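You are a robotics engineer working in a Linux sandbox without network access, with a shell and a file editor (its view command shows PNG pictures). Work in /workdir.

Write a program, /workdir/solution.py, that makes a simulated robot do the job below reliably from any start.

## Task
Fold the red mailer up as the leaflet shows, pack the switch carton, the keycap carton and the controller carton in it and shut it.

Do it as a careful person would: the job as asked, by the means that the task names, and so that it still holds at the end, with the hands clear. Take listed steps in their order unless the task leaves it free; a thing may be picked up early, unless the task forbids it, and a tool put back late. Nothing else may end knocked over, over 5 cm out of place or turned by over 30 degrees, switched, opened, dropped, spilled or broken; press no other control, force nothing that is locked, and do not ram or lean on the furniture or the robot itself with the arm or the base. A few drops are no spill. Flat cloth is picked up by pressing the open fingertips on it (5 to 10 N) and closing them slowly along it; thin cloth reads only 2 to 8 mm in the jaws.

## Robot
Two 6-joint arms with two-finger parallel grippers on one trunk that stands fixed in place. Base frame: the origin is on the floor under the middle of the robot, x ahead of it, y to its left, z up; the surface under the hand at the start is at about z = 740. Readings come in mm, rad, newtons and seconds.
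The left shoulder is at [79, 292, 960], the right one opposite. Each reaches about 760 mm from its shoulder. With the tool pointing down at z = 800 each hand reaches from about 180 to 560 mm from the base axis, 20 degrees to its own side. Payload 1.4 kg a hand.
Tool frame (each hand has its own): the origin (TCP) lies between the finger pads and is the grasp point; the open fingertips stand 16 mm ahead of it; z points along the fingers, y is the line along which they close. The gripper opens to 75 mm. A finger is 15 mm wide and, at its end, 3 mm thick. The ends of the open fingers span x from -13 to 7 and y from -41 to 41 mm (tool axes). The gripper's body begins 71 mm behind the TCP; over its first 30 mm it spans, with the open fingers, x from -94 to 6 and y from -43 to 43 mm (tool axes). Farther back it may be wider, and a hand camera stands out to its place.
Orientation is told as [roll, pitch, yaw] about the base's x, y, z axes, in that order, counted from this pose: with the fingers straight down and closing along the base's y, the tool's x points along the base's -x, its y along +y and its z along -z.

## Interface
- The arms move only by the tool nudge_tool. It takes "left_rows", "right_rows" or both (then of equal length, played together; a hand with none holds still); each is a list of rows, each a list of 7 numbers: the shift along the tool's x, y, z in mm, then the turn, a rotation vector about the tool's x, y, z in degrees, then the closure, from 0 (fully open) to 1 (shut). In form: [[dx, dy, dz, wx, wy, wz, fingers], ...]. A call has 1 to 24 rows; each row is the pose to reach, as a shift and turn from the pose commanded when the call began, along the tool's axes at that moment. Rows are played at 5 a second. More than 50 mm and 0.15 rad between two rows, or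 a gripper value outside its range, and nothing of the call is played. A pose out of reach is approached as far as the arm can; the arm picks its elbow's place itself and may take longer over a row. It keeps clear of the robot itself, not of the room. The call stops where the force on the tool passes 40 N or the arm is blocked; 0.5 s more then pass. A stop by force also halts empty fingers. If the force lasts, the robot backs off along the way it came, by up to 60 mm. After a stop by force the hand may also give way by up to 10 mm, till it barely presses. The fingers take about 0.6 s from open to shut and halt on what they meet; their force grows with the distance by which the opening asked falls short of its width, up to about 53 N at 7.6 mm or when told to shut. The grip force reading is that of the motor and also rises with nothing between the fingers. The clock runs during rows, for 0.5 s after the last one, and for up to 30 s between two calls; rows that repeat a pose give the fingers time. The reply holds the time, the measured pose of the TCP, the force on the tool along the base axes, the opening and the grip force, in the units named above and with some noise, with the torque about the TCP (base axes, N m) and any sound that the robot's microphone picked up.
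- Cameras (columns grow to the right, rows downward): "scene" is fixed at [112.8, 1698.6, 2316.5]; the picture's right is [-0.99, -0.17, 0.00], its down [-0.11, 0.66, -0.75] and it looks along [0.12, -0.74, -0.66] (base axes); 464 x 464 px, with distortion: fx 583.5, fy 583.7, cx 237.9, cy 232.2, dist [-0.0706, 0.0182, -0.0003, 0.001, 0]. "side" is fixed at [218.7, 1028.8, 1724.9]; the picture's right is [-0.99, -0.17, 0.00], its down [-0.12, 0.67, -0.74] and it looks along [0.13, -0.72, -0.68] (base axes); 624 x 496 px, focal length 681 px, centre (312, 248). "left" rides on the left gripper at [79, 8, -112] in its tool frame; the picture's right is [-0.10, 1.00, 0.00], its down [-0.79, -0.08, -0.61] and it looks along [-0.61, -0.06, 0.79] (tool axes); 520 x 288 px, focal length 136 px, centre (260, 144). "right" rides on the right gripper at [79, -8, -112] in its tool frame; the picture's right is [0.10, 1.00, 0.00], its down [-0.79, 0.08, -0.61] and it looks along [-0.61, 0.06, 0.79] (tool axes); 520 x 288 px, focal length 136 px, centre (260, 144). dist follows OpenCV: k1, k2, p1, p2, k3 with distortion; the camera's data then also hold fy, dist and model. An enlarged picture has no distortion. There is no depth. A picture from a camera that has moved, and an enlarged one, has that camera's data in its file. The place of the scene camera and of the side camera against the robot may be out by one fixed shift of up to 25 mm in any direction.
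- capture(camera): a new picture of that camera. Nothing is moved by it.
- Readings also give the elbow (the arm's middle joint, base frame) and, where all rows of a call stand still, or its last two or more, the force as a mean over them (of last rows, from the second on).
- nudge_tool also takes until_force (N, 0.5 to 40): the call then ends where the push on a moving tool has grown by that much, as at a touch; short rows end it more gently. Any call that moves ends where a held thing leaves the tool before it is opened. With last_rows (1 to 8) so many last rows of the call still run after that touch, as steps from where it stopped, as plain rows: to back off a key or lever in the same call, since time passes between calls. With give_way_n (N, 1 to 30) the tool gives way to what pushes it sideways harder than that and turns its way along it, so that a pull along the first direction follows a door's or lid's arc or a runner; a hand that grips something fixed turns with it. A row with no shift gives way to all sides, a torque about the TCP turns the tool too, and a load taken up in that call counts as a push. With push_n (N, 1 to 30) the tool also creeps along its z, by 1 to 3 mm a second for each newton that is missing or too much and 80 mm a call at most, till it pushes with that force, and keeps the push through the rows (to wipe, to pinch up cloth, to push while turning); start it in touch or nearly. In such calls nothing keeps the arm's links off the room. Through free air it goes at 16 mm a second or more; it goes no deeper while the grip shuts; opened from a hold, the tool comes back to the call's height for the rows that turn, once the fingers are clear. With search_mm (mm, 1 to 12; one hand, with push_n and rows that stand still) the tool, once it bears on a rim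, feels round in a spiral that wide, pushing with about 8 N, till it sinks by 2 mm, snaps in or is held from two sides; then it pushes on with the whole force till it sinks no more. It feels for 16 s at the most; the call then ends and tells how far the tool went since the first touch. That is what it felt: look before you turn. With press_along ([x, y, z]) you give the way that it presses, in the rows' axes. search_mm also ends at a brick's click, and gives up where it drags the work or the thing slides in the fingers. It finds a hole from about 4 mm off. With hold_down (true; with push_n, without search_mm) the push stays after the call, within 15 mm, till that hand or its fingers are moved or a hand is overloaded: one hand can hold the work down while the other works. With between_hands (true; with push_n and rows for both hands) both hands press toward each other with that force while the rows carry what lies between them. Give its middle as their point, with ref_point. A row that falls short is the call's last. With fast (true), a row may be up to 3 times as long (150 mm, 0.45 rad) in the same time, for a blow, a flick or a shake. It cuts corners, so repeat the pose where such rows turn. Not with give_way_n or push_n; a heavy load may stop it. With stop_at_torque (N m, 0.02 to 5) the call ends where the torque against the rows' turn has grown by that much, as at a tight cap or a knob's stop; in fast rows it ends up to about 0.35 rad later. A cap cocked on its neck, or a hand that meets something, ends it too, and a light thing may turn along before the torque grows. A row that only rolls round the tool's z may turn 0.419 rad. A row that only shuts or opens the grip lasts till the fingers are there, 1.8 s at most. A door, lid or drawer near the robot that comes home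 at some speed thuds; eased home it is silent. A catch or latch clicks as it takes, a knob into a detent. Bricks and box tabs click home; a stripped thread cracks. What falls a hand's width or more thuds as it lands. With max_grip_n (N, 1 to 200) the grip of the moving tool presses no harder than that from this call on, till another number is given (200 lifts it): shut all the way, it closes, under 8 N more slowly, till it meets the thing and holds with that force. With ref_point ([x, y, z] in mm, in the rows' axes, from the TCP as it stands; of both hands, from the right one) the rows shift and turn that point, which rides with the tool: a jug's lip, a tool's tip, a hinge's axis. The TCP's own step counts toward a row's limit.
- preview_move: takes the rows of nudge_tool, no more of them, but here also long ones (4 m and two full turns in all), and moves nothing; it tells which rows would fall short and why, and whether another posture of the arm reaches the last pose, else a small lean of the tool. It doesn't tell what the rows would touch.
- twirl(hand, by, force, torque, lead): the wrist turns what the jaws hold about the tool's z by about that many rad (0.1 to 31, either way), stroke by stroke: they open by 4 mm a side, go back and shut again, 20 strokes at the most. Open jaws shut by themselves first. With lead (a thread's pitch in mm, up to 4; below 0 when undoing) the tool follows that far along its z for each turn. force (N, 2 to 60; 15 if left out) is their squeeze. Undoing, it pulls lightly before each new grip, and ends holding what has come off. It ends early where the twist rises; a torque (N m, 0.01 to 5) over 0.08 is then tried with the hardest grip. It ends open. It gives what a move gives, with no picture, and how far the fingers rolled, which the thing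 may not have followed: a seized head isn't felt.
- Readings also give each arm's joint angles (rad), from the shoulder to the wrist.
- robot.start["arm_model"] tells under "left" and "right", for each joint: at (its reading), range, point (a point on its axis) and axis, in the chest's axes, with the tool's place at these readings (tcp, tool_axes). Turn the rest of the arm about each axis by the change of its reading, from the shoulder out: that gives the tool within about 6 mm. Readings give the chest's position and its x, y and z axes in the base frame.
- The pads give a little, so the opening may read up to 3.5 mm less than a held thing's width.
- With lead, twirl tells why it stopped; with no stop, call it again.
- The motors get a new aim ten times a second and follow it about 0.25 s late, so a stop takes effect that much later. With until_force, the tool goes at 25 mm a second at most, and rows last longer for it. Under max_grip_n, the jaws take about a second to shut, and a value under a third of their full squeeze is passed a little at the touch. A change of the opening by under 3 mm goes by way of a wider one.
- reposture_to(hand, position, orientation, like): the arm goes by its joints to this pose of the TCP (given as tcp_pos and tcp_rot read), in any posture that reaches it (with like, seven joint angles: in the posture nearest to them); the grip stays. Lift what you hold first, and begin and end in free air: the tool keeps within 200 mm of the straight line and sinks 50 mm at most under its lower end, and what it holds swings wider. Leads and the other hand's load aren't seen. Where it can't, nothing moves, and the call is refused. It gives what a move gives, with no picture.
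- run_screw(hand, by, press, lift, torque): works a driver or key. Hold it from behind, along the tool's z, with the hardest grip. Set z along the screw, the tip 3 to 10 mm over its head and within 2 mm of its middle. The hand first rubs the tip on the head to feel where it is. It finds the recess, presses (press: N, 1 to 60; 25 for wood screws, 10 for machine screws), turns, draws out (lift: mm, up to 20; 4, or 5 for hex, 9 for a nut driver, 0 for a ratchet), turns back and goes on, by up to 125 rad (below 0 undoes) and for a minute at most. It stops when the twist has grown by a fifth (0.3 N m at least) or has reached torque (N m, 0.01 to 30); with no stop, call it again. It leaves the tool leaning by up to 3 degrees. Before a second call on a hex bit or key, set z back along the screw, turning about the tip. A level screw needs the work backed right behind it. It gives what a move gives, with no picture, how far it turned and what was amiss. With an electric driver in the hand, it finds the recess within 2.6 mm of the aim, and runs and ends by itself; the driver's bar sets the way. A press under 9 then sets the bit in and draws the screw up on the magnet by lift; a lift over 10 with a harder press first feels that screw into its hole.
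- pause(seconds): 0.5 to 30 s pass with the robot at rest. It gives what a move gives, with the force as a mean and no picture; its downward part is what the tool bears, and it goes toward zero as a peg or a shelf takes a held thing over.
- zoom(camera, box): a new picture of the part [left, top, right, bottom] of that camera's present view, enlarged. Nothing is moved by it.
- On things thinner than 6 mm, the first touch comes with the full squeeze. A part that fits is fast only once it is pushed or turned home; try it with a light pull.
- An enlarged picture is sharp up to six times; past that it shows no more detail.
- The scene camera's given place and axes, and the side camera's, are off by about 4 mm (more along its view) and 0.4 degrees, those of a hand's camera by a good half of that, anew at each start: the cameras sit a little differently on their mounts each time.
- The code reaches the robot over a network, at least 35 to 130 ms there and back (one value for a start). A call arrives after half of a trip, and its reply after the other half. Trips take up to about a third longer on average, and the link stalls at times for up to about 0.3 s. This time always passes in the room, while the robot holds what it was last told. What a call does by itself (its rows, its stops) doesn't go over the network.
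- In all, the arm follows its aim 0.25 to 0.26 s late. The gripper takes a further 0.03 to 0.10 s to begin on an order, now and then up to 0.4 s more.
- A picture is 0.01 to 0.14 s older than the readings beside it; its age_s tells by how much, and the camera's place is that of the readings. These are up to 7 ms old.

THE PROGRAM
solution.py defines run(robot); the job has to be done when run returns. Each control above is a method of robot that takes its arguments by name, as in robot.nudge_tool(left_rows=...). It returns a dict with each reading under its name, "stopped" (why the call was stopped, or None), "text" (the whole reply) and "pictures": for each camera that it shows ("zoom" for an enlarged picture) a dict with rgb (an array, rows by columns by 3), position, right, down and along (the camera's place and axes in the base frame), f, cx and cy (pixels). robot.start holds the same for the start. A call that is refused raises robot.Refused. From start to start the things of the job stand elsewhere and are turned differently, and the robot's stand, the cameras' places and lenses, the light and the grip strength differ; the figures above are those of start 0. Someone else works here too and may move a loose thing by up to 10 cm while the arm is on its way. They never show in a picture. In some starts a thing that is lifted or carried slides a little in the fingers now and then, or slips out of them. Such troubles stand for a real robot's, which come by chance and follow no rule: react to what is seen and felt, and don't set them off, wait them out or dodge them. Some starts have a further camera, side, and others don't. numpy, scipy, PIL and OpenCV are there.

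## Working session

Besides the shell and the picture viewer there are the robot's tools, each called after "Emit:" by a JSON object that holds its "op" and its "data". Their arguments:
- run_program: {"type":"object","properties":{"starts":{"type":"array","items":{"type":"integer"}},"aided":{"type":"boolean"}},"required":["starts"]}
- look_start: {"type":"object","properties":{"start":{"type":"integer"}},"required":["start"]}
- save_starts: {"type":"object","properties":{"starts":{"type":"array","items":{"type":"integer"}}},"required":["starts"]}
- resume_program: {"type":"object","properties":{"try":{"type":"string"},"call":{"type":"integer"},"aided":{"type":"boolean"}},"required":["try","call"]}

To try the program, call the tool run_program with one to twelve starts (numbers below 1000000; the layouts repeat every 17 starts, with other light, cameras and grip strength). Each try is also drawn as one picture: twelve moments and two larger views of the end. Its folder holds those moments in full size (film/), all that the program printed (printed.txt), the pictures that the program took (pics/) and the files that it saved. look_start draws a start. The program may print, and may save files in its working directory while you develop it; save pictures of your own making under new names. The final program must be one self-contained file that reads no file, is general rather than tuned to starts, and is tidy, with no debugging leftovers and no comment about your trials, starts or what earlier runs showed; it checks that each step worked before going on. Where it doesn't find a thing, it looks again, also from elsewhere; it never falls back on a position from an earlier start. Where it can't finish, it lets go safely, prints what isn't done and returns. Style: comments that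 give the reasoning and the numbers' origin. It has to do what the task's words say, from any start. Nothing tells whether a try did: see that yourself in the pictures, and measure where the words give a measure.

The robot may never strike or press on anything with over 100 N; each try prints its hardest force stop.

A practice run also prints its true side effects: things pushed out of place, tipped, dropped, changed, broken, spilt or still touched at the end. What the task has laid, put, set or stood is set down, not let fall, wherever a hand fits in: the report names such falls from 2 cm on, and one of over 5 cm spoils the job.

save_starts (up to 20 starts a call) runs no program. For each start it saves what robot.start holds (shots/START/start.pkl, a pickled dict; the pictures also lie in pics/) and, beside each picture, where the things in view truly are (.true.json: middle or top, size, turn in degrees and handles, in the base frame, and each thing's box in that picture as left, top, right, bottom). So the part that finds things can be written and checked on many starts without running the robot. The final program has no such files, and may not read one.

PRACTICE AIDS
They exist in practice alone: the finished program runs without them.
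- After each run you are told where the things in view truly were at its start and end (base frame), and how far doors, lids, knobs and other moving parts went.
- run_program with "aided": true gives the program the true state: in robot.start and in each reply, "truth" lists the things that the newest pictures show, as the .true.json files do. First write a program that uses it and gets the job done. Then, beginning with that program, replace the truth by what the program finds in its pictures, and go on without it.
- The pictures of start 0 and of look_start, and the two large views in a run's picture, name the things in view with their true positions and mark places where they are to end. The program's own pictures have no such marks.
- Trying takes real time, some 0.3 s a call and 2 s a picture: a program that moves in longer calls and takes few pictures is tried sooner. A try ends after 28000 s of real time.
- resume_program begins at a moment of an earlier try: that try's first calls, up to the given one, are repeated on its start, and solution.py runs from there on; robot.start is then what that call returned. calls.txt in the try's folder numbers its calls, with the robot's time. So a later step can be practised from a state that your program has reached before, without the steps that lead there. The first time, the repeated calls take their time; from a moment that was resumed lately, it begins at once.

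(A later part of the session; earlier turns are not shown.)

```bash
cd /workdir; cat dev/side.py dev/lid.py; echo ------; cat dev/e28_shut.py
```

```text
PIN=((34,-5,3),held(30,17,90))
def rep(g,h,tag): g.zoom(h,[160,60,360,200]); st(g,h,tag)
def square(g,h):
    R=held(35,20,90)
    def F(th,M):
        t=np.radians(th); er=np.array([0,-np.cos(t),np.sin(t)]); et=np.array([0,np.sin(t),np.cos(t)])
        return (HINGE+[50,0,0]+44*er-1.5*et,R,M/44*et,(1,-2.2,16))
    both(g,h,[((100,-100,90),R),F(58,0)],pin_down(*PIN,20))
    go(g,h,F(75,40),F(85,110),F(92,130)); peek(g); st(g,h,'front')
    def P(b,T,out=0):
        t=np.radians(b); R=rx(np.interp(b,[75,110,140],[-5,12,22]))@held(62,0,90)
        return (on_panel(g,'lid',(92,172,-2.5),back=b,lid=g.fold['lid']+T*2.5)+[out,0,0],R,T*np.array([0,-np.sin(t),np.cos(t)]),(1,0,16))
    go(g,h,F(70,0),((120,-100,80),R),((230,20,110),held(50,5,80)),P(62,0,65),P(62,0),P(75,.4),P(85,.9),P(93,1)); show(g,0,back=90); peek(g); st(g,h,'back')
    go(g,h,P(72,0),P(72,0,65),((230,0,110),held(25,5,50))); g.fold.update(front=82,back=82); peek(g); st(g,h,'squared')
def lift_side(g,h):
    R=held(-8,0,0); c=(1,2.4,14); v=-20
    def E(z,N,D=0):
        p=np.array([93+np.sqrt(121**2-z*z),v,2+z]); d=unit((p-[93,0,1.5])*[1,0,1])
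        return (p,R,-N*d+min(1.1,z/35)*np.array([-d[2],0,d[0]])-[0,0,D],c)
    for k in range(4):
        go(g,h,((228,v,50),R),*land((220,v,0),R,1,pt=c,top=20),E(0,2,2),E(0,5,2))
        go(g,h,E(0,5,1),*[E(z,5) for z in(0,1.5,4,8,16,24)]); st(g,h,'caught')
        if np.linalg.norm(g.err(h))<14: break
    go(g,h,*[E(z,N) for z,N in((34,4.5),(45,4.5),(58,4),(70,3.3),(82,2.5),(92,1.5),(100,1))]); rep(g,h,'50')
    go(g,h,((225,-22,85),held(20,8,0)),((240,-8,25),held(55,26,0)),((225,-8,12),held(55,26,0))); rep(g,h,'off')
def roll_side(g,h):
    s=h[0].upper(); v=-8; R=held(55,26,0)
    def A(th,r=44):
        t=np.radians(th); n=np.array([-np.sin(t),0,np.cos(t)]); return (np.array([93+r*np.cos(t),v,1.5+r*np.sin(t)])-3.5*n,R,2*n-.7*np.array([n[2],0,-n[0]]))
    go(g,h,((180,v,30),R,(-.7,0,.5)),((155,v,36),R,(-1,0,.3)),A(50),A(65),A(80),A(88)); show(g,0,**{'outer'+s:90}); pass
    def J(U,L,Fu):
        U=np.array([U[0],v,U[1]]); L=np.array([L[0],v,L[1]]); d=U-L; w=np.linalg.norm(d); Fl=max(0,(90+np.cross(U-[93,0,1.5],Fu)[1])/L[2])
        return (U,held(np.degrees(np.arctan2(d[2],-d[0])),26,0),Fu,(1,w/2,16),((-Fl,0,0),(1,-w/2,16)),w)
    def K(phi,zl,r=42):
        t=np.radians(phi); n=np.array([-np.cos(t),0,-np.sin(t)]); top=np.array([np.interp(phi,[0,90,180],[93,86,86]),np.interp(phi,[0,90,180],[66,60,60])])
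        return J(top+r*np.array([-np.sin(t),np.cos(t)])-np.interp(phi,[45,150],[3.5,1.5])*n[::2],(95,zl),2.6*n)
    go(g,h,J((96,102),(130,50),(-1,0,0)),J((80,101),(113,48),(-1.5,0,-.5)),K(45,42)); pass
    go(g,h,K(70,42),K(90,42)); pass
    go(g,h,K(110,40),K(130,32)); pass
    pass
    R=held(0,26,0); p=(82,v+6,13)
    go(g,h,K(150,25),(p,R,(-1,0,-4),TIP,25),(p,R,(-1,0,-1.5),TIP,25)); rep(g,h,'low')
    p=(89.6,v+6,14)
    go(g,h,*[(p,R)]*5,grip=1,max_grip_n=20); rep(g,h,'shut'); log(g.r[h+'_gripper_width'],g.r[h+'_grip_force'])
    for D,lean in((10,0),(20,-4),(24,-8),(0,0)):
        go(g,h,(p,held(lean,26,0),(0,0,-D))); rep(g,h,D); log(g.r[h+'_gripper_width'],g.r[h+'_grip_force'])
    go(g,h,(p,R),grip=.65,max_grip_n=200); rep(g,h,'open'); go(g,h,((89.6,v-22,80),R)); g.fold.update({k+s:90 for k in('outer','top','inner')})
    g.arm[h].grip=1
def seat(g,h):
    R=held(10,14,90); p=np.array([89.5,-6,62.])
    go(g,h,((100,-30,105),R),*land(p,R,4,pt=TIP,top=22),(p,R,(0,0,-8)),(p,R,(0,0,-8))); rep(g,h,8)
    go(g,h,(p,R),((89,-12,80),R),((130,-50,110),R)); rep(g,h,'off')
GRAB=(np.array([55,-54,38.]),held(30,4,90))
def grab_front(g,o):
    p,R=GRAB
    go(g,o,(p+[35,-8,75],R,O,TIP,34),(p+[10,-2,28],R),(p,R)); go(g,o,*[(p,R)]*4,grip=1,max_grip_n=30); st(g,o,'grab',g.r[o+'_gripper_width'])
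def release_front(g,o):
    p,R=GRAB
    go(g,o,(p,R),(p,R,O,TIP,30),(p+[10,-2,28],R),(p+[35,-8,75],R),max_grip_n=200); g.arm[o].grip=1
def under_flap(g,h):
    p,R=GRAB; T=pose([150,0,5])@pose(O,ry(7))@pose([-150,0,0]); S=held(55,26,0); v=-8
    both(g,h,[((255,v,50),S),((245,v,15),S)],[(apply(T,p),T[:3,:3]@R)]); peek(g,(0,0,40),230); st(g,h,'tilted')
    go(g,h,((195,v,9),S))
    both(g,h,[((190,v,20),S)],[(p+[0,0,3],R),(p,R,(0,0,-3)),(p+[0,1,0],held(30,0,90),(0,0,-14))]); peek(g,(0,0,40),230); st(g,h,'down')
def flat_grip(e):
    z=np.array([-np.cos(np.radians(e)),-np.sin(np.radians(e)),0]); R=axes(z,[0,0,1])
    return z,R if R[1,0]<0 else axes(z,[0,0,-1])
def sym(g,*ws,**k): return both(g,'right',ws,ws,**k)
def jaws(g,hs,v,N,n=4):
    return g.play({h:[(g.arm[h].aim,g.arm[h].push)]*n for h in hs},{h:v for h in hs},max_grip_n=N)
def rp(g,tag): peek(g,(0,0,90),130); log(tag,loc(g,'left'),felt(g,'left'),g.r['left_gripper_width'],g.r['right_gripper_width']); st(g,'right','   ')
def wing(g,w,out=0,D=0,e=28,**fold):
    z,R=flat_grip(e); P=panel_poses({**g.fold,'wingR':w,**fold})['wingR']; return (apply(P,[113,172,1.5]-out*z),P[:3,:3]@R,(0,0,-D),TIP)
def fold_tuck(g,h,top=93,e=22,hold=2):
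    z,R=flat_grip(e); o=OTHER[h]
    def K(t,lid=0,out=0,F=0):
        P=panel_poses({**g.fold,'tuck':t,'lid':lid})['tuck']
        return (apply(P,[57,234,1.5]-out*z),P[:3,:3]@R,(0,F,0),TIP)
    both(g,h,[((200,20,190),held(40,0,60),O,TIP,45),K(0,0,75),K(0,0,35),K(0)],[((200,10,160),held(35,0,60),O,TIP,45),wing(g,0,55),wing(g,0,25),wing(g,0)]); jaws(g,HANDS,1,40); rp(g,'pinched')
    ts=np.linspace(0,top,7)[1:]; lids=-6*(ts/top)**2
    together(g,h,[(K(t,l,0,min(1,t/20)),wing(g,0,0,3,lid=l)) for t,l in zip(ts,lids)]); show(g,0,tuck=top,lid=-6); rp(g,'tuck top')
    if hold: g.call('pause',seconds=hold)
    t=top*.56
    together(g,h,[(K((top+t)/2,-3),wing(g,0,0,3,lid=-3)),(K(t),wing(g,0,0,3))]); g.fold['tuck']=t
    go(g,h,(*K(t),22),K(t,0,35),K(t,0,75),(*wing(g,5,55),45),wing(g,5,25),wing(g,5)); jaws(g,[h],1,30); rp(g,'both wings')
def carry(g,alpha=54,N=6):
    b0=g.fold['back']
    sym(g,*[wing(g,w,0,2) for w in(20,40,60,78,91)]); g.fold.update(wingR=90,wingL=90); show(g,0)
    def C(a,out=0,D=3,F=1):
        s=(97-a)/(97-alpha); b=b0+(89-b0)*min(1,2*s); p,R,_,pt=wing(g,91,out,D,28+max(0,97-a-23),back=b,lid=180-a-b)
        return (p,R,(0,-F,-D),pt)
    sym(g,*[C(a) for a in(90,82,75)]); rp(g,75)
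    jaws(g,HANDS,1,N,2)
    sym(g,*[C(a) for a in(70,65,60,alpha)]); g.fold.update(back=89,lid=91-alpha); show(g,0); rp(g,alpha)
    return C
def vee(g,a,t,N=2,up=0,r=37,r1=27,u=15,lean=58,more=0):
    P=panel_poses({**g.fold,'lid':180-g.fold['back']-a,'tuck':t}); A=apply(P['lid'],[u,209.6-r1,0]); B=apply(P['tuck'],[u,209.6+r,0])
    d=A-B; w=np.linalg.norm(d); R=rx(np.degrees(np.arctan2(d[2],d[1]))); n=R[:,2]
    return ((A+B)/2+up*n+more/2*-R[:,1],R@held(lean,0,90),-N*n,(4,0,16),w+more)
def ridge(g,a,D,up=0,t=55):
    p,R,_,pt,w=vee(g,a,t,0,0,r=18,r1=12,lean=np.interp(a,[35,60],[40,58]))
    return (p+[0,0,up],R,(0,0,-D),pt,w)
------
def run(robot):
    g=restore(robot); h='left'; pin=((90,-20,62),held(22,12,0))
    def V(a,t,up=0,more=0,M=170):
        r=np.interp(t,[55,118],[40,33]); r1=np.interp(t,[50,110],[25,31])
        p,R,_,pt,w=vee(g,a,t,0,0,r=r,r1=r1,u=5,lean=np.interp(t/2-a,[-30,10],[58,40]),more=more)
        N2=163*np.clip((t-52)/41,0,1)/r; e=np.radians(t-a); b=np.radians(a); N1=max(0,M-N2*(r+99.6*np.cos(np.radians(t))))/(99.6-r1)
        return (p+[0,0,up],R,(0,N2*np.sin(e)-N1*np.sin(b),-N2*np.cos(e)-N1*np.cos(b)),pt,w)
    def S(a,pitch,w,N,up=0):
        b=np.radians(a); return (on_panel(g,'lid',(5,209.6-31,0),lid=90-a)+[0,0,up],rx(pitch)@held(40,0,90),(0,-N*np.sin(b),-N*np.cos(b)),(4,-w/2,16),w)
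    go(g,h,V(45,55,5,-20,0),V(45,55,2,M=60),V(45,55,M=100),V(45,65),V(45,80),V(45,95),V(45,107),V(45,118)); rp(g,118); g.save('vee')
    go(g,h,V(40,118,M=260),V(35,118,M=260),V(31,118,M=260)); rp(g,31)
    go(g,h,V(27,116,M=260),V(22,112,M=260)); rp(g,22); g.save('in')
    go(g,h,S(21,20,48,4),S(19,5,60,5)); rp(g,'open')
    go(g,h,S(10,3,60,7),S(0,0,60,8),S(-2,0,60,9)); rp(g,'shut'); g.call('pause',seconds=3)
    go(g,h,S(0,0,60,0),S(0,0,60,0,15),S(0,0,60,0,50)); go(g,'right',*pin_up(*pin)); home(g); rp(g,'free'); g.call('pause',seconds=10); rp(g,'free')
```

```bash
cd /workdir; cat dev/e13.py; echo -----; cat dev/e20.py; echo -----; cat dev/e21.py; echo ----; cat dev/clr.py dev/dry.py; cat dev/v.sh dev/m.sh dev/mk.sh dev/d.sh
```

```text
def run(robot):
    g=restore(robot); g.fold={}
    hold=held(30,0,90); c=(6,0,13); O=np.zeros(3)
    def P(b,R,N,c=c,r=196,T=None):
        lid=np.interp(b,[0,14,25],[0,10,9]); p=on_panel(g,'wingR',(103,r,3),back=b,lid=lid); d=unit((p-[0,51.5,0])*[0,1,1])
        T=np.interp(b,[0,14,25],[0,2,1.5]) if T is None else T; return (p,R,-N*d+T*np.array([0,-d[2],d[1]])+[-.3*N*d[1],0,0],c)
    R=held(8,18,-10)
    both(g,'right',[((105,205,40),R,O,c),((105,205,9),R,O,c),((105,203,3),R,(0,0,-1),c)],press((5,-20,3),hold,18))
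    peek(g,(0,120,40),200)
    go(g,'right',((103,196,3),R,(-.5,-2,-1),c),((103,196,3),R,(-1.2,-4.5,-1),c),*[P(b,held(8,max(18,b+14),-10),4.5) for b in (0,1,2,4,6,8,10,12,14,16,18,21,24,27,31,35,39)]); st(g,'right','pass1')
    p=P(39,R,0)[0]; go(g,'right',(p+[5,15,10],held(8,45,-10),O,c),((106,215,60),R,O,c),((105,208,8),R,O,c)); st(g,'right','off')
    c2=(6,0,2)
    go(g,'right',((103,196,19),R,(-1,-3,0),c2),*[P(b,R,4,c2) for b in(10,14,18,24,30,38,46)]); st(g,'right','46')
    go(g,'right',*[P(b,held(15,10,-10),N,c2) for b,N in((54,3),(62,2),(70,1),(78,0),(86,0),(94,0))]); st(g,'right','94')
    peek(g,(0,50,80),200)
    R=held(15,10,-10)
    go(g,'right',*[P(b,R,0,c2,r,0) for b,r in((80,196),(65,199),(50,204),(35,210))]); st(g,'right','off')
    go(g,'left',((5,-20,40),hold),((142,15,40),held(35,-5)),*press((142,15,3),held(35,-5),18)); st(g,'left','hold')
    g.save('back2')
    go(g,'right',*[P(b,R,N,c2,196,T) for b,N,T in((40,2,.3),(50,2,.5),(60,2,.8),(70,1,1),(80,0,1.2),(90,0,1.5))],*[P(b,held(20,0,0),0,(6,0,15),184) for b in(100,110,120,130,140,144)]); st(g,'right','140')
    peek(g,(0,0,80),200)
    g.call('pause',seconds=20)
    go(g,'right',*[P(b,held(20,0,0),0,(6,0,15),184,0) for b in(130,115,100,85,70,60)]); st(g,'right','off')
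    peek(g,(0,0,80),200); g.save('back3')
-----
def park(g):
    for h,(x,y,yaw),to in(('left',(494,246,55),(430,370)),('right',(473,-212,7),(480,-370)),('right',(354,-318,-103+180),(370,-370))):
        T=tip_pose([x+1,y,744],rz(yaw)@R_DOWN); U=tip_pose([*to,744.5],R_DOWN)
        g.go(h,lifted(T,60),lifted(T,30),T,T,grip=0); g.go(h,T,T,grip=1,max_grip_n=20); log(g.r[h+'_gripper_width'],g.r[h+'_grip_force'])
        g.go(h,lifted(T,25),lifted(U,25),lifted(U,5),U,U); g.go(h,U,grip=0.2,max_grip_n=200); g.go(h,lifted(U,60))
    for h in HANDS: g.arm[h].grip=1
    home(g)
def run(robot):
    g=restore(robot); g.fold={}; park(g); look(g,'right'); g.save('parked')
    hold=held(30,0,90); c=(6,0,13)
    def P(b,R,N,c=c,r=196,T=None):
        lid=np.interp(b,[0,14,25],[0,10,9]); p=on_panel(g,'wingR',(103,r,3),back=b,lid=lid); d=unit((p-[0,51.5,0])*[0,1,1])
        T=np.interp(b,[0,14,25],[0,2,1.5]) if T is None else T; return (p,R,-N*d+T*np.array([0,-d[2],d[1]])+[-.3*N*d[1],0,0],c)
    R=held(8,18,-10)
    both(g,'right',[((105,205,40),R,O,c),((105,205,9),R,O,c),((105,203,3),R,(0,0,-1),c)],press((5,-20,3),hold,18))
    go(g,'right',((103,196,3),R,(-.5,-2,-1),c),((103,196,3),R,(-1.2,-4.5,-1),c),*[P(b,held(8,max(18,b+14),-10),4.5) for b in (0,1,2,4,6,8,10,12,14,16,18,21,24,27,31,35,39)]); peek(g,(0,120,40),200); st(g,'right','pass1')
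    p=P(39,R,0)[0]; go(g,'right',(p+[5,15,10],held(8,45,-10),O,c),((106,215,60),R,O,c),((105,208,8),R,O,c)); st(g,'right','off')
    pin=held(40,8,90)
    go(g,'left',((5,-20,30),hold),*press((20,-70,3),pin,19)); g.save('p1')
    c2=(6,0,2); H=np.array([0,-51.5,1.5])
    def Q(f,b,R,k=1,r=196):
        p=on_panel(g,'wingR',(103,r,3),back=b,lid=8*k); a=p-[0,51.5,1.5]; Mb=230; Fz=(295-Mb)/103; F=k*np.array([-.5,(a[1]*Fz-Mb)/a[2],Fz])
        return (H+rx(f)@(p-H),R,rx(f)@F,c2)
    R2=held(15,8,-10)
    go(g,'right',((103,196,19),R,(-1,-3,0),c2),*[P(b,R,4,c2) for b in(10,14,18,24)],Q(5,30,R),Q(12,36,R),Q(20,38,R),Q(30,38,R)); peek(g,(0,60,80),220); st(g,'right','30')
    go(g,'right',*[Q(f,38,R2) for f in(40,50,60)]); peek(g,(0,0,100),220); st(g,'right','60')
    g.call('pause',seconds=3)
    go(g,'right',*[Q(f,b,R2,k,r) for f,b,k,r in((50,32,.6,196),(40,25,.3,197),(30,18,0,200),(20,12,0,210))],((150,220,100),R)); peek(g,(0,60,80),220); st(g,'right','off')
    go(g,'left',*[(on_panel(g,'front',(20,-70,3),front=f),pin,(0,0,-N)) for f,N in((0,8),(0,3),(6,2),(12,2),(18,2),(24,1.5),(30,1),(40,0))],((25,-60,50),pin)); home(g,'left'); peek(g,(0,60,40),220); st(g,'left','eased')
    g.fold=dict(front=25,back=16); look(g,'left',dict(front=15,back=15,lid=5,wingR=8)); g.save('tilted')
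-----
def run(robot):
    g=restore(robot); h='right'; b0=g.fold['back']; w0=g.fold['wingR']+8; log(g.fold)
    e=np.radians(40); z=np.array([-np.cos(e),-np.sin(e),0]); R=axes(z,[0,0,1])
    if R[1,0]>0: R=axes(z,[0,0,-1])
    def K(f,b,out=0,N=0,w=w0):
        P=tipped(f)@panel_poses(dict(back=b,lid=g.fold['lid'],wingR=w))['wingR']
        return (apply(P,[110,170,1.5]-out*z),P[:3,:3]@R,N*P[:3,1],O)
    pin=held(35,22,90); at=(40,-72,3)
    go(g,h,((230,0,160),held(25,5,60)),K(0,b0,90),grip=.4)
    both(g,h,[K(0,b0,50),K(0,b0,20),K(0,b0),K(0,b0)],[((100,-90,70),pin)]+press(at,pin,15))
    go(g,h,K(0,b0),K(0,b0),grip=1,max_grip_n=25); peek(g,(0,30,80),200); st(g,h,'pinch',g.r[h+'_gripper_width'],g.r[h+'_grip_force'])
    go(g,h,*[K(f,b0-(b0-55)*f/55,0,3*min(1,f/13)) for f in(5,13,20,30,40,48,55)]); show(g,55,front=55,back=55); peek(g,(0,0,100),200); st(g,h,'55')
    g.call('pause',seconds=4)
    go(g,h,*[K(f,b,0,N) for f,b,N in((45,58,2),(35,61,1),(25,63,0))])
    go(g,'left',(at,pin,(0,0,-2)),(np.add(at,[0,0,5]),pin),(np.add(at,[10,0,45]),pin),((120,-90,90),pin)); st(g,h,'unpinned')
    g.B=g.B@pose([0,-21,0]); go(g,h,K(12,64),K(0,65),K(0,65)); go(g,h,K(0,65),K(0,65),grip=.4,max_grip_n=200); go(g,h,K(0,65,40),K(0,65,90),((230,0,160),held(25,5,60)))
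    for k in HANDS: g.arm[k].grip=1
    home(g); g.fold.update(front=24,back=65); peek(g,(0,0,40),200)
    for k in HANDS: look(g,k,dict(front=12,back=12,lid=5,wingR=8))
    g.save('tilted')
----
def hand_points(open_=0.):
    """(name, points in the tool frame, radius)"""
    s=np.array([0,6,12,17,24,32,40,48,54,60,64,68,70]); back=np.interp(s,[0,17,32,48,60,68],[-4,-18,-30,-46,-67,-92]); th=np.interp(s,[0,13,29,49,70],[2.2,4.8,8.3,17.5,26])
    F=[];T=[]
    for si,b,t in zip(s,back,th):
        for x in np.linspace(b,6,6):
            for y in(open_/2,open_/2+t):
                for sg in(-1,1): (T if si<15 else F).append([x,sg*y,16-si])
    rails=[[x,y,z] for x in np.linspace(-94,6,7) for y in np.linspace(-43,43,7) for z in(-71,-94)]
    return [('tip',np.array(T),0),('fin',np.array(F),0),('rail',np.array(rails),0),('motor',np.array([[-44,0,z] for z in(-100,-120,-140,-160)]),30),
      ('cam',np.array([[x,0,-122] for x in(20,45,70)]),7),('cam',np.array([[88,0,-122]]),19)]
def arm_points(a,T,open_=0.):
    q,e=a.chain.ik(T,a.chain.at); F,J,P=a.chain.fk(q,True); ax=J[3:,4]
    out=[(n,apply(T,p),r) for n,p,r in hand_points(open_)]
    out+=[('m5',np.array([P[4]+ax*k for k in(40,20,0,-22)]),32),('wrist',np.array([P[3],(P[3]+P[4])/2]),38),('fore',np.linspace(P[3],P[2],8),32)]
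    return out,q,e
def card_dist(X,angles,skip=()):
    best=(1e9,None)
    for n,P in panel_poses(angles).items():
        if n in skip: continue
        Y=apply(inv(P),X); pl=np.array(PANELS[n][3],'f4')
        d=np.array([np.hypot(max(0,-cv2.pointPolygonTest(pl,(float(y[0]),float(y[1])),True)),y[2]-1.5)-1.5 for y in Y])
        if d.min()<best[0]: best=(d.min(),n)
    return best
def clear(g,ws,angles,tag='',limit=15,open_=0.):
    """ws: hand -> waypoint"""
    A={}; msg=[]
    for h,w in ws.items():
        T=W(g,h,*w)[0]; A[h],q,e=arm_points(g.arm[h],T,open_ if np.isscalar(open_) else open_.get(h,0))
        m=np.degrees(np.minimum(q-g.arm[h].chain.rng[:,0],g.arm[h].chain.rng[:,1]-q))
        if e>1 or m.min()<8: msg.append('%s IK e=%.0f j%d m=%.0f'%(h[0],e,m.argmin()+1,m.min()))
        for n,X,r in A[h]:
            d,k=card_dist(apply(inv(g.B),X),angles)
            if d-r<limit and n!='tip': msg.append('%s.%s-%s %.0f'%(h[0],n,k,d-r))
            if n!='tip' and X[:,2].min()-r-TABLE<5: msg.append('%s.%s-table %.0f'%(h[0],n,X[:,2].min()-r-TABLE))
            D=np.maximum(np.abs(X[:,[0,2]]-[0,823])-[160,27],0); ds=np.linalg.norm(D,axis=1).min()-r
            if ds<limit: msg.append('%s.%s-shelf %.0f'%(h[0],n,ds))
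    if len(A)==2:
        d=min((np.linalg.norm(X[:,None]-Y,axis=2).min()-r-s,n+'/'+m) for n,X,r in A['left'] for m,Y,s in A['right'])
        if d[0]<limit+25: msg.append('hands %s %.0f'%(d[1],d[0]))
    print(tag,'|',', '.join(msg))
class G0: pass
def dry(x=420,y=0):
    s=pickle.load(open('/workdir/shots/3/start.pkl','rb')); g=G0(); g.arm={h:Arm(h,s) for h in HANDS}; g.B=pose([x,y,TABLE],rz(-90)); g.fold={}; return g
"""dry.py run:state eN.py : play an experiment with perfect tracking and print tight spots."""
from off import *
import base64
use('kin.py','model.py','arm.py','fit.py','x.py','steps.py','clr.py',*sys.argv[2:])
n,name=sys.argv[1].split(':'); STATE=base64.b64encode(open(rundir(int(n))+'/st_%s.pkl'%name,'rb').read())
os.makedirs('/tmp/dry',exist_ok=True); os.chdir('/tmp/dry')
def poly_dist(Y,pl):
    a=pl; b=np.roll(pl,-1,0); t=b-a; D=Y[:,None,:2]-a; s=np.clip((D*t).sum(2)/((t*t).sum(1)+1e-9),0,1)
    d=np.linalg.norm(D-s[...,None]*t,axis=2).min(1)
    cr=((a[:,1]>Y[:,1:2])!=(b[:,1]>Y[:,1:2]))&(D[...,0]<t[:,0]*D[...,1]/(t[:,1]+1e-12))
    return np.hypot(np.where(cr.sum(1)%2,0,d),Y[:,2]-1.5)-1.5
PL={n:np.array(p[3],float) for n,p in PANELS.items()}
LINK=('m5','wrist','fore')
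def play(s,paths,grips={},**kw):
    n=max(len(p) for p in paths.values()); worst={}; PP={k:inv(s.B@P) for k,P in panel_poses(s.fold).items()}
    def note(k,d,lim,i):
        if d<lim and d<worst.get(k,(1e9,))[0]: worst[k]=(d,i)
    A={h:arm_points(s.arm[h],s.arm[h].aim,75*(1-s.arm[h].grip))[0] for h in HANDS}
    for i in range(n):
        for h,p in paths.items():
            a=s.arm[h]; a.grip=grips.get(h,a.grip); T,F,*w=p[min(i,len(p)-1)]; old=a.cmd; a.grip=a.grip if not w or w[0] is None else 1-w[0]/75; a.limited=kw.get('max_grip_n',200 if not getattr(a,'limited',0) else 0)<100
            a.cmd=a.command(T,F); a.q=a.qaim.copy(); d=gap(old,a.cmd)
            if np.linalg.norm(d[:3])>50 or np.linalg.norm(d[3:])>.15: note(h[0]+' ROW TOO LONG',0,1,i)
            note(h[0]+'.STRAIN',-np.degrees(np.abs(a.qcmd-a.q).max()),-11.5,i)
            m=np.degrees(np.minimum(a.qcmd-a.chain.rng[:,0],a.chain.rng[:,1]-a.qcmd)); note('%s.j%d'%(h[0],m.argmin()+1),m.min(),6,i)
            A[h]=arm_points(a,T,75*(1-a.grip))[0]
            for part,X,r in A[h]:
                if part!='tip':
                    for k,I in PP.items(): note('%s.%s-%s'%(h[0],part,k),poly_dist(apply(I,X),PL[k]).min()-r,3 if part=='fin' else 8,i)
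                note('%s.%s-table'%(h[0],part),X[:,2].min()-r-TABLE,-.7 if part=='tip' else 4,i)
                D=np.maximum(np.abs(X[:,[0,2]]-[0,823])-[160,27],0); note('%s.%s-shelf'%(h[0],part),np.linalg.norm(D,axis=1).min()-r,10,i)
        C={h:arm_points(s.arm[h],s.arm[h].cmd)[0] for h in HANDS}
        for h in paths:
            for part,X,r in C[h]:
                D=np.maximum(np.abs(X[:,[0,2]]-[0,800])-[160,50],0); note('CMD %s.%s-shelf'%(h[0],part),np.linalg.norm(D,axis=1).min()-r,15,i)
                D=np.c_[X[:,0]-60,np.abs(X[:,1])-300,np.maximum(X[:,2]-1000,0)]; note('CMD %s.%s-shoulder'%(h[0],part),np.linalg.norm(D,axis=1).min()-r,75,i)
        for (p,X,r),(_,X2,_) in zip(A['left'],C['left']):
            for (q,Y,t),(_,Y2,_) in zip(A['right'],C['right']):
                note('hands',np.linalg.norm(X[:,None]-Y,axis=2).min()-r-t,12,i)
                if (p in LINK and q in LINK+('motor','rail')) or (q in LINK and p in('motor','rail')):
                    note('LINKS '+p+'/'+q,np.linalg.norm(X2[:,None]-Y2,axis=2).min()-r-t,(10 if 'rail' in(p,q) else 25),i)
    s.t=getattr(s,'t',0)+n*.2+.5
    if worst: print('   [%d rows]'%n,', '.join('%s %.0f@%d'%(k,*v) for k,v in worst.items()))
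    return s.r
Rig.play=play; Rig.call=lambda s,n,**k: s.r; Rig.note=lambda s,r:r; Rig.save=lambda s,n:print('save',n,'t+',getattr(s,'t',0))
class Any(dict):
    def __missing__(s,k): return 63 if 'width' in k else 0
Rig.r=Any(); Rig.angles=lambda s:''
Rig.zoom=lambda *a:None; log=lambda *a:print(*a) if 'unreach' in str(a[0]) else None; look=peek=lambda *a,**k:None
def st(g,h,*a): print(*a[:1])
class R_: start={}
run(R_)
#!/bin/bash
cd /workdir; d=$(ls -d runs/* | tail -1); sed -E "s/ (bear|fear|inner|outer|top)[LR]=(89|9[0-9]|10[01]|8[01]|7[89])[.][0-9]//g" $d/log.txt | cut -c1-260; tail -1 $d/calls.txt; tail -3 $d/printed.txt
f=$(ls $d/${3:-pics/*zoom.png} 2>/dev/null| tail -${2:-2}); [ -z "$f" ] && f=$(ls $d/film/* | tail -1)
python3 dev/mont.py ${1:-2} $f
#!/bin/bash
# m.sh run:state experiment
ST=$1 /workdir/dev/mk.sh kin.py model.py arm.py fit.py x.py steps.py $2
#!/bin/bash
# mk.sh files... ; ST=run:name embeds a saved state
cd /workdir/dev; cat "$@" tail.py > ../solution.py
if [ -n "$ST" ]; then f=$(ls /workdir/runs/$(printf %03d ${ST%%:*})_*/st_${ST##*:}.pkl); echo "STATE='$(base64 -w0 $f)'" >> ../solution.py; fi
python3 -m py_compile ../solution.py
#!/bin/bash
cd /workdir/dev; python3 dry.py "$@" 2>&1 | sed -E 's/[lr].fin-(wing|fear|bear)[LR] -?[0-9]@[0-9]+,? ?//g' | grep -vE '^ *(\[[0-9]+ rows\])? *$|^  File|^    [^ ]|^ +[~^]+$|Traceback'
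```

```bash
cd /workdir; cat dev/arm.py | sed -n 1,400p; cat dev/tail.py dev/off.py dev/mont.py; python3 -c "
import pickle
t=pickle.load(open('dev/truth.pkl','rb'))
print(t[0])
s=pickle.load(open('shots/0/start.pkl','rb'))
print({k:(type(v)) for k,v in s.items()})
print({k:(v if k!='rgb' else v.shape) for k,v in s['pictures']['left'].items()})
"
```

```text
import base64
HANDS=('left','right'); TABLE=740.
TIP=np.array([1.,0,16]); APEX=np.array([7.3,38.6,13.])
STICK=np.array([.003,.0065,.005,.004,.004,.004])
SPRING=np.array([80,80,80,10,10,10.])
LASH_TORQUE=np.array([1,1,1,.05,.03,.01])
PAR_MEAN=np.r_[np.zeros(6),[0,.001,0,.006,.006,0],[0,0,0,.001,.001,.001],np.zeros(12)]
PAR_SIGMA=np.r_[np.radians([.5,.7,.7,1.4,1.4,1.4]),[.0005,.001,.001,.004,.004,.003],[.001]*6,[.7]*3,np.radians([.25]*3),[2.]*3,np.radians([.7,.7,.2])]
def log(*a):
    with open('log.txt','a') as f: print(*[np.round(x,1).tolist() if isinstance(x,np.ndarray) else (round(float(x),2) if isinstance(x,float) else x) for x in a],file=f)
def rec(**k):
    with open('rec.pkl','ab') as f: pickle.dump(k,f)
def twist(x): return pose(x[:3],rotvec(x[3:]))
def gap(A,B): return np.r_[A[:3,3]-B[:3,3],logrot(A[:3,:3]@B[:3,:3].T)]
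def tip_pose(p,R): return pose(np.asarray(p,float)-R@TIP,R)
class Stop(Exception): pass
class Arm:
    def __init__(s,name,start):
        s.name=name; s.chain=Chain(start['arm_model'][name],np.array(start['chest position']))
        s.cmd=pose(start[name+'_tcp_pos'],from_rpy(start[name+'_tcp_rot'])); s.aim=s.cmd; s.grip=0.
        s.q=s.chain.at.copy(); s.qaim=s.q.copy(); s.side=np.zeros(6); s.trim=np.zeros(6); s.push=np.zeros(6); s.qcmd=s.q.copy()
        s.cam=inv(s.cmd)@cam_pose(start['pictures'][name]); s.par=PAR_MEAN.copy()
    def sag(s,q):
        F,J,P=s.chain.fk(q,True); com=[(P[1]+P[2])/2,(P[2]+P[3])/2,P[4],(P[5]*2+F[:3,3])/3]
        return np.array([sum(m*np.cross(c-P[i],[0,0,-.00981])@J[3:,i] for c,m,f in zip(com,(1.5,1,.8,.9),(1,2,3,5)) if f>=i) for i in range(6)])
    def bent(s,par,sag): return par[:6]+par[6:12]*sag+par[12:18]*np.tanh(sag/LASH_TORQUE)
    def stand(s,par): return pose(s.chain.pt[0])@twist(par[24:])@pose(-s.chain.pt[0])
    def true(s,q=None,par=None,sag=None):
        q=s.q if q is None else q; par=s.par if par is None else par
        return s.stand(par)@s.chain.fk(q+s.bent(par,s.sag(q) if sag is None else sag))@twist(par[18:24])
    def joints(s,T,q,margin=0.):
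        qt,e=s.chain.ik(inv(s.stand(s.par))@T@inv(twist(s.par[18:24])),q+s.par[:6],margin)
        return qt-s.bent(s.par,s.sag(qt)),e
    def give(s,q):
        F,J,_=s.chain.fk(q,True); return np.r_[J[:3]+np.cross(J[3:].T,F[:3,:3]@TIP).T,J[3:]].T/1000/SPRING[:,None]
    def command(s,T,F):
        q,e=s.joints(T,s.qaim)
        if e>2: log('  unreachable',s.name,e,q,T[:3,3]); raise Stop('unreachable')
        qc=q+s.give(q)@F
        s.side=np.clip(s.side+(q-s.qaim)/.004,-1,1); s.qaim=q; s.aim=T; s.push=F; s.qcmd=qc+STICK*s.side+s.trim
        return s.chain.fk(s.qcmd)
    def felt(s):
        w=np.array([.2,.2,.2,1,1,1])*SPRING/10
        return np.linalg.lstsq(s.give(s.q)[:,:3]*w[:,None],(s.qcmd-s.q-STICK*s.side)*w,rcond=None)[0]
    def tip(s): return apply(s.true(),TIP)
class Rig:
    def __init__(s,robot,state=None):
        s.robot=robot; s.truth={}; s.calls=0; s.views=[]
        if state: s.__dict__.update(state)
        else: s.arm={h:Arm(h,robot.start) for h in HANDS}; s.fixed={c:p for c,p in robot.start['pictures'].items() if c not in HANDS}
        s.note(robot.start)
    def save(s,name):
        st={k:v for k,v in s.__dict__.items() if k not in('robot','r')}
        st['arm']={h:{k:(v.__dict__ if k=='chain' else v) for k,v in a.__dict__.items()} for h,a in s.arm.items()}
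        st['fixed']={c:{**p,'rgb':np.zeros(p['rgb'].shape[:2]+(0,))} for c,p in s.fixed.items()}
        pickle.dump(st,open('st_%s.pkl'%name,'wb')); log('== saved',name,'call',s.calls,'t',s.r['t'])
    def call(s,name,**k):
        s.calls+=1; return s.note(getattr(s.robot,name)(**k))
    def note(s,r):
        for e in r.get('truth',[]): s.truth[e['name'].replace('red mailer ','')]=e
        s.fresh=[e['name'].replace('red mailer ','') for e in r.get('truth',[])]
        if 'left_tcp_pos' in r:
            s.r=r
            for h,a in s.arm.items(): a.q=np.array(r[h+'_joint angles'])[JOINTS]
        return r
    def angles(s):
        m=s.truth['red mailer']
        return ' '.join('%s=%.1f'%(SHORT.get(k,k),s.truth[k]['now']) for k in sorted(s.fresh) if 'now' in s.truth[k] and abs(s.truth[k]['now'])>.5)+' | %d %d %d y%d t%s'%(*m['centre'],m['yaw'],m.get('tilt'))
    def play(s,paths,grips={},**kw):
        n=max(len(p) for p in paths.values())
        for first in range(0,n,24):
            args={}
            for h,p in paths.items():
                a=s.arm[h]; I=inv(a.cmd); a.grip=grips.get(h,a.grip); rows=[]
                for i in range(first,min(n,first+24)):
                    T,F,*w=p[min(i,len(p)-1)]; a.cmd=a.command(T,F); D=I@a.cmd
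                    if w and w[0] is not None: a.grip=float(np.clip(1-w[0]/75,0,1))
                    rows.append([*map(float,D[:3,3]),*map(float,np.degrees(logrot(D[:3,:3]))),float(a.grip)])
                args[h+'_rows']=rows
            r=s.call('nudge_tool',**args,**kw)
            rec(kind='move',aim={h:a.aim for h,a in s.arm.items()},true={h:a.true() for h,a in s.arm.items()},r={k:v for k,v in r.items() if k not in('pictures','text')})
            extra=[l for l in r['text'].split('\n') if not l.startswith(('left_','right_','chest','t:','stops so far')) and 'joints allow' not in l]
            if r['stopped'] or extra: log('  !!',r['stopped'],extra)
            if r['stopped']: s.resync(); raise Stop(r['stopped'])
            if 'out of reach' in r['text']: raise Stop('short')
        return r
    def resync(s):
        for h,a in s.arm.items():
            a.cmd=pose(s.r[h+'_tcp_pos'],from_rpy(s.r[h+'_tcp_rot'])); a.qaim=a.q.copy(); a.qcmd=a.q.copy(); a.aim=a.true(); a.push=np.zeros(6); a.side=np.zeros(6)
    def line(s,h,*Ts,mm=35,rad=.11):
        out=[]; A,F=s.arm[h].aim,s.arm[h].push; w0=75*(1-s.arm[h].grip)
        for B in Ts:
            B,G,*w=B if isinstance(B,tuple) else (B,np.zeros(6)); w=w[0] if w else None; dF=np.linalg.norm((G-F)*[1,1,.6,.005,.005,.005])
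            d=gap(A,B); n=int(max(1,np.ceil(np.linalg.norm(d[:3])/mm+dF/3),np.ceil(np.linalg.norm(d[3:])/rad+dF/4)))
            if w is not None: n=max(n,int(np.ceil(abs(w-w0)/12)))
            out+=[(blend(A,B,k),F+(G-F)*k,None if w is None else w0+(w-w0)*k) for k in np.arange(1,n+1)/n]; A,F=B,G; w0=w0 if w is None else w
        return out
    def go(s,h,*Ts,grip=None,mm=35,**kw):
        return s.play({h:s.line(h,*Ts,mm=mm)},{} if grip is None else {h:grip},**kw)
    def both(s,L,R,mm=35,grips={},**k):
        return s.play({'left':s.line('left',*L,mm=mm),'right':s.line('right',*R,mm=mm)},grips,**k)
    def err(s,h): return s.arm[h].tip()-apply(s.arm[h].aim,TIP)
    def force(s,h): return np.array(s.r[h+'_force'])
    def snap(s,cam): return s.call('capture',camera=cam)['pictures'][cam]
    def zoom(s,cam,box): return s.call('zoom',camera=cam,box=[float(b) for b in box])['pictures']['zoom']
    def zoom_at(s,cam,P,half):
        pic=s.fixed[cam]; X=apply(inv(cam_pose(pic)),P); x,y=project(pic,X); w=half/X[2]*pic['f']; H,W=pic['rgb'].shape[:2]
        return s.zoom(cam,[max(0,x-w),max(0,y-w),min(W,x+w),min(H,y+w)])
    def at(s,u,v,z=0): return apply(s.B,[u,v,z])
SHORT={'front wall':'front','back wall':'back','tuck flap':'tuck'}
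for _w,_s in(('left','L'),('right','R')):
    for _a,_b in(('outer wall','outer'),('wall top','top'),('inner wall','inner'),('front ear','fear'),('back ear','bear'),('lid wing','wing')): SHORT[_w+' '+_a]=_b+_s
def restore(robot):
    st=pickle.loads(base64.b64decode(STATE))
    for h,d in st['arm'].items():
        a=Arm.__new__(Arm); a.push=np.zeros(3); a.qcmd=d['q']; a.__dict__.update(d); a.push=np.r_[a.push,0,0,0][:6]; a.chain=Chain.__new__(Chain); a.chain.__dict__.update(d['chain']); st['arm'][h]=a
    return Rig(robot,st)
def find_tips(g,h):
    a=g.arm[h]; pic=g.zoom(h,[205,105,315,165]); R=cv2.GaussianBlur(pic['rgb'][...,0].astype('f4'),(0,0),1)
    seen=[]; I=inv(a.cam)
    for sg in(-1,1):
        x,y=project(pic,apply(I,APEX*[1,sg,1])).astype(int); x0,y0=max(0,x-45),max(0,y-45)
        w=R[y0:y+60,x0:x+45]; dark=w<(np.median(w[:12])+np.percentile(w[-30:],15))/2
        n,lab,stats,_=cv2.connectedComponentsWithStats(dark.astype('u1')); k=1+stats[1:,4].argmax(); ys,xs=np.nonzero(lab==k)
        top=ys<=ys.min()+3; seen.append([xs[top].mean()+x0,ys.min()+y0-.5])
    from scipy.optimize import least_squares
    o=least_squares(lambda d:(project(pic,apply(I,APEX*np.array([[1,-1,1],[1,1,1]])+d))-seen).ravel(),np.zeros(3))
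    log('tips',h,o.x,o.fun); a.cam=pose(-o.x)@a.cam
def solve_calibration(g):
    from scipy.optimize import least_squares
    B0=g.B; n=len(PAR_MEAN)
    def unpack(x): return {'left':PAR_MEAN+x[:n]*PAR_SIGMA,'right':PAR_MEAN+x[n:2*n]*PAR_SIGMA},B0@pose([*x[-3:-1],0],rz(x[-1]))
    def res(x):
        par,B=unpack(x); out=[x[:-3]]
        for h,q,sag,T in g.views:
            out.append(gap(g.arm[h].true(q,par[h],sag),B@T@inv(g.arm[h].cam))*[2,2,2,500,500,500])
        return np.concatenate(out)
    o=least_squares(res,np.zeros(2*n+3),max_nfev=4); par,g.B=unpack(o.x)
    for h in HANDS: g.arm[h].par=par[h]; g.arm[h].aim=g.arm[h].true(g.arm[h].qaim)
    log('calib',o.fun[2*n:].reshape(-1,6).std(0),g.B[:3,3],np.degrees(logrot(g.B[:3,:3]))[2]); rec(kind='calib',x=o.x)
def view(g,h):
    a=g.arm[h]; pic=g.snap(h); T,n,res=fit_flat(pic,inv(a.true()@a.cam)@g.B)
    if n>100 and res<.2: g.views.append((h,a.q.copy(),a.sag(a.q),inv(T)))
    else: log('bad view',h,n,res)
    return inv(T)@inv(a.cam)
def calibrate(g):
    c=g.B[:3,3]
    for h,sg in(('right',-1),('left',1)):
        o='left' if h=='right' else 'right'
        g.go(o,pose([300,-330*sg,900],R_DOWN))
        for k,(dx,dy,z,yaw,pitch,roll) in enumerate([(40,40,110,20,0,0),(0,0,70,80,-15,0),(-40,20,80,70,0,-25),(30,90,70,40,-30,10),(100,140,70,0,0,25),(100,50,90,-15,-15,-20),(80,40,70,60,-25,15)]):
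            T=pose(c+[dx,dy*sg,z],rz(-sg*yaw)@ry(pitch)@rx(-sg*roll)@R_DOWN); g.go(h,T,T)
            if k==0: find_tips(g,h)
            view(g,h)
    solve_calibration(g)
_run=run
def run(robot):
    import traceback
    try: _run(robot)
    except Exception as e: log('EXC',repr(e)[:200],[f.lineno for f in traceback.extract_tb(e.__traceback__)])
import sys,glob,os; sys.path.insert(0,'/workdir/dev')
from mont import mont
def use(*fs):
    g=sys._getframe(1).f_globals
    for f in fs: exec(compile(open('/workdir/dev/'+f).read(),f,'exec'),g)
def rundir(n=None):
    return sorted(glob.glob('/workdir/runs/*'))[-1] if n is None else glob.glob('/workdir/runs/%03d_*'%n)[0]
def recs(n=None):
    import pickle
    out=[]
    with open(rundir(n)+'/rec.pkl','rb') as f:
        while True:
            try: out.append(pickle.load(f))
            except EOFError: return out
import sys,cv2,numpy as np
def mont(ims,out,cols=3):
    ims=[cv2.imread(i) if isinstance(i,str) else i for i in ims]
    h=max(i.shape[0] for i in ims); w=max(i.shape[1] for i in ims); n=(len(ims)+cols-1)//cols
    W=np.zeros((h*n,w*cols,3),np.uint8)
    for k,i in enumerate(ims): W[k//cols*h:k//cols*h+i.shape[0],k%cols*w:k%cols*w+i.shape[1]]=i
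    cv2.imwrite(out,W)
if __name__=='__main__': mont(sys.argv[2:],'/workdir/pics/m.png',int(sys.argv[1]))
{'red mailer': {'name': 'red mailer', 'centre': [309.0, 72.0, 741.0], 'size': [186.0, 103.0, 3.0], 'yaw': -105.0, 'tilt': 0, 'foot_top_z': [740.0, 743.0], 'box': [155, 31, 257, 100]}, 'switch carton': {'name': 'switch carton', 'centre': [330.0, 392.0, 749.0], 'size': [80.0, 38.0, 19.0], 'yaw': 172.0, 'tilt': 0, 'foot_top_z': [740.0, 759.0], 'box': [349, 31, 392, 80]}, 'red mailer inside': {'name': 'red mailer inside', 'top': [313.0, 71.0, 743.0], 'size': [142.0, 76.0], 'yaw': -105.0}, 'keycap carton': {'name': 'keycap carton', 'centre': [537.0, -183.0, 748.0], 'size': [80.0, 40.0, 16.0], 'yaw': -163.0, 'tilt': 0, 'foot_top_z': [740.0, 756.0], 'box': [139, 151, 172, 175]}, 'controller carton': {'name': 'controller carton', 'centre': [434.0, -224.0, 748.0], 'size': [60.0, 32.0, 16.0], 'yaw': -14.0, 'tilt': 0, 'foot_top_z': [740.0, 756.0], 'box': [107, 126, 134, 149]}, 'red mailer left outer wall': {'name': 'red mailer left outer wall', 'centre': [340.0, 190.0, 741.0], 'moves': 'turns', 'axis': [0.97, -0.25, 0.0], 'pivot': [333.0, 162.0, 741.0], 'now': -0.0, 'shut_open': [90.0, 0.0], 'box': [252, 46, 287, 103]}, 'red mailer left back ear': {'name': 'red mailer left back ear', 'centre': [414.0, 160.0, 741.0], 'handles': [[415.0, 178.0, 741.0]], 'moves': 'turns', 'axis': [0.97, -0.25, 0.0], 'pivot': [411.0, 138.0, 741.0], 'now': 0.0, 'shut_open': [90.0, 0.0], 'box': [249, 101, 270, 122]}, 'red mailer left wall top': {'name': 'red mailer left wall top', 'centre': [349.0, 222.0, 741.0], 'moves': 'turns', 'axis': [0.97, -0.25, 0.0], 'pivot': [348.0, 218.0, 741.0], 'now': -0.0, 'shut_open': [90.0, 0.0], 'box': [277, 53, 289, 102]}, 'red mailer left inner wall': {'name': 'red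 mailer left inner wall', 'centre': [357.0, 252.0, 741.0], 'handles': [[362.0, 272.0, 741.0]], 'moves': 'turns', 'axis': [0.97, -0.25, 0.0], 'pivot': [349.0, 225.0, 741.0], 'now': -0.0, 'shut_open': [90.0, 0.0], 'box': [279, 53, 315, 103]}, 'red mailer left front ear': {'name': 'red mailer left front ear', 'centre': [261.0, 201.0, 741.0], 'handles': [[269.0, 216.0, 741.0]], 'moves': 'turns', 'axis': [0.97, -0.25, 0.0], 'pivot': [253.0, 179.0, 741.0], 'now': -0.0, 'shut_open': [90.0, 0.0], 'box': [255, 6, 283, 47]}, 'red mailer back wall': {'name': 'red mailer back wall', 'centre': [387.0, 51.0, 741.0], 'moves': 'turns', 'axis': [-0.25, -0.97, 0.0], 'pivot': [359.0, 59.0, 741.0], 'now': -0.0, 'shut_open': [90.0, 0.0], 'box': [171, 90, 251, 122]}, 'red mailer left lid wing': {'name': 'red mailer left lid wing', 'centre': [490.0, 131.0, 741.0], 'handles': [[505.0, 147.0, 741.0]], 'moves': 'turns', 'axis': [0.97, -0.25, 0.0], 'pivot': [483.0, 111.0, 741.0], 'now': 0.0, 'shut_open': [90.0, 0.0], 'box': [244, 122, 262, 150]}, 'red mailer right wall top': {'name': 'red mailer right wall top', 'centre': [270.0, -78.0, 741.0], 'moves': 'turns', 'axis': [-0.97, 0.25, 0.0], 'pivot': [271.0, -75.0, 741.0], 'now': -0.0, 'shut_open': [90.0, 0.0], 'box': [118, 28, 142, 85]}, 'red mailer right outer wall': {'name': 'red mailer right outer wall', 'centre': [278.0, -47.0, 741.0], 'moves': 'turns', 'axis': [-0.97, 0.25, 0.0], 'pivot': [285.0, -18.0, 741.0], 'now': -0.0, 'shut_open': [90.0, 0.0], 'box': [121, 25, 170, 90]}, 'red mailer right inner wall': {'name': 'red mailer right inner wall', 'centre': [262.0, -108.0, 741.0], 'handles': [[256.0, -129.0, 741.0]], 'moves': 'turns', 'axis': [-0.97, 0.25, 0.0], 'pivot': [269.0, -81.0, 741.0], 'now': -0.0, 'shut_open': [90.0, 0.0], 'box': [85,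 25, 139, 85]}, 'red mailer front wall': {'name': 'red mailer front wall', 'centre': [232.0, 92.0, 741.0], 'moves': 'turns', 'axis': [0.25, 0.97, 0.0], 'pivot': [259.0, 85.0, 741.0], 'now': 0.0, 'shut_open': [90.0, 0.0], 'box': [150, 0, 259, 46]}}
{'stopped': <class 'NoneType'>, 'text': <class 'str'>, 't': <class 'float'>, 'left_tcp_pos': <class 'list'>, 'left_tcp_rot': <class 'list'>, 'left_force': <class 'list'>, 'left_ft_torque': <class 'list'>, 'left_gripper_width': <class 'float'>, 'left_grip_force': <class 'float'>, 'left_joint angles': <class 'list'>, 'left_elbow': <class 'list'>, 'right_tcp_pos': <class 'list'>, 'right_tcp_rot': <class 'list'>, 'right_force': <class 'list'>, 'right_ft_torque': <class 'list'>, 'right_gripper_width': <class 'float'>, 'right_grip_force': <class 'float'>, 'right_joint angles': <class 'list'>, 'right_elbow': <class 'list'>, 'chest position': <class 'list'>, 'chest axes': <class 'list'>, 'pictures': <class 'dict'>, 'arm_model': <class 'dict'>}
{'position': array([ 282.6,  168.8, 1062.5]), 'right': array([0.0993, 0.995 , 0.0016]), 'down': array([ 0.7813, -0.079 ,  0.6191]), 'along': array([ 0.6162, -0.0602, -0.7853]), 'f': 135.7, 'cx': 260.0, 'cy': 144.0, 'age_s': 0.021, 'rgb': (288, 520, 3)}
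```

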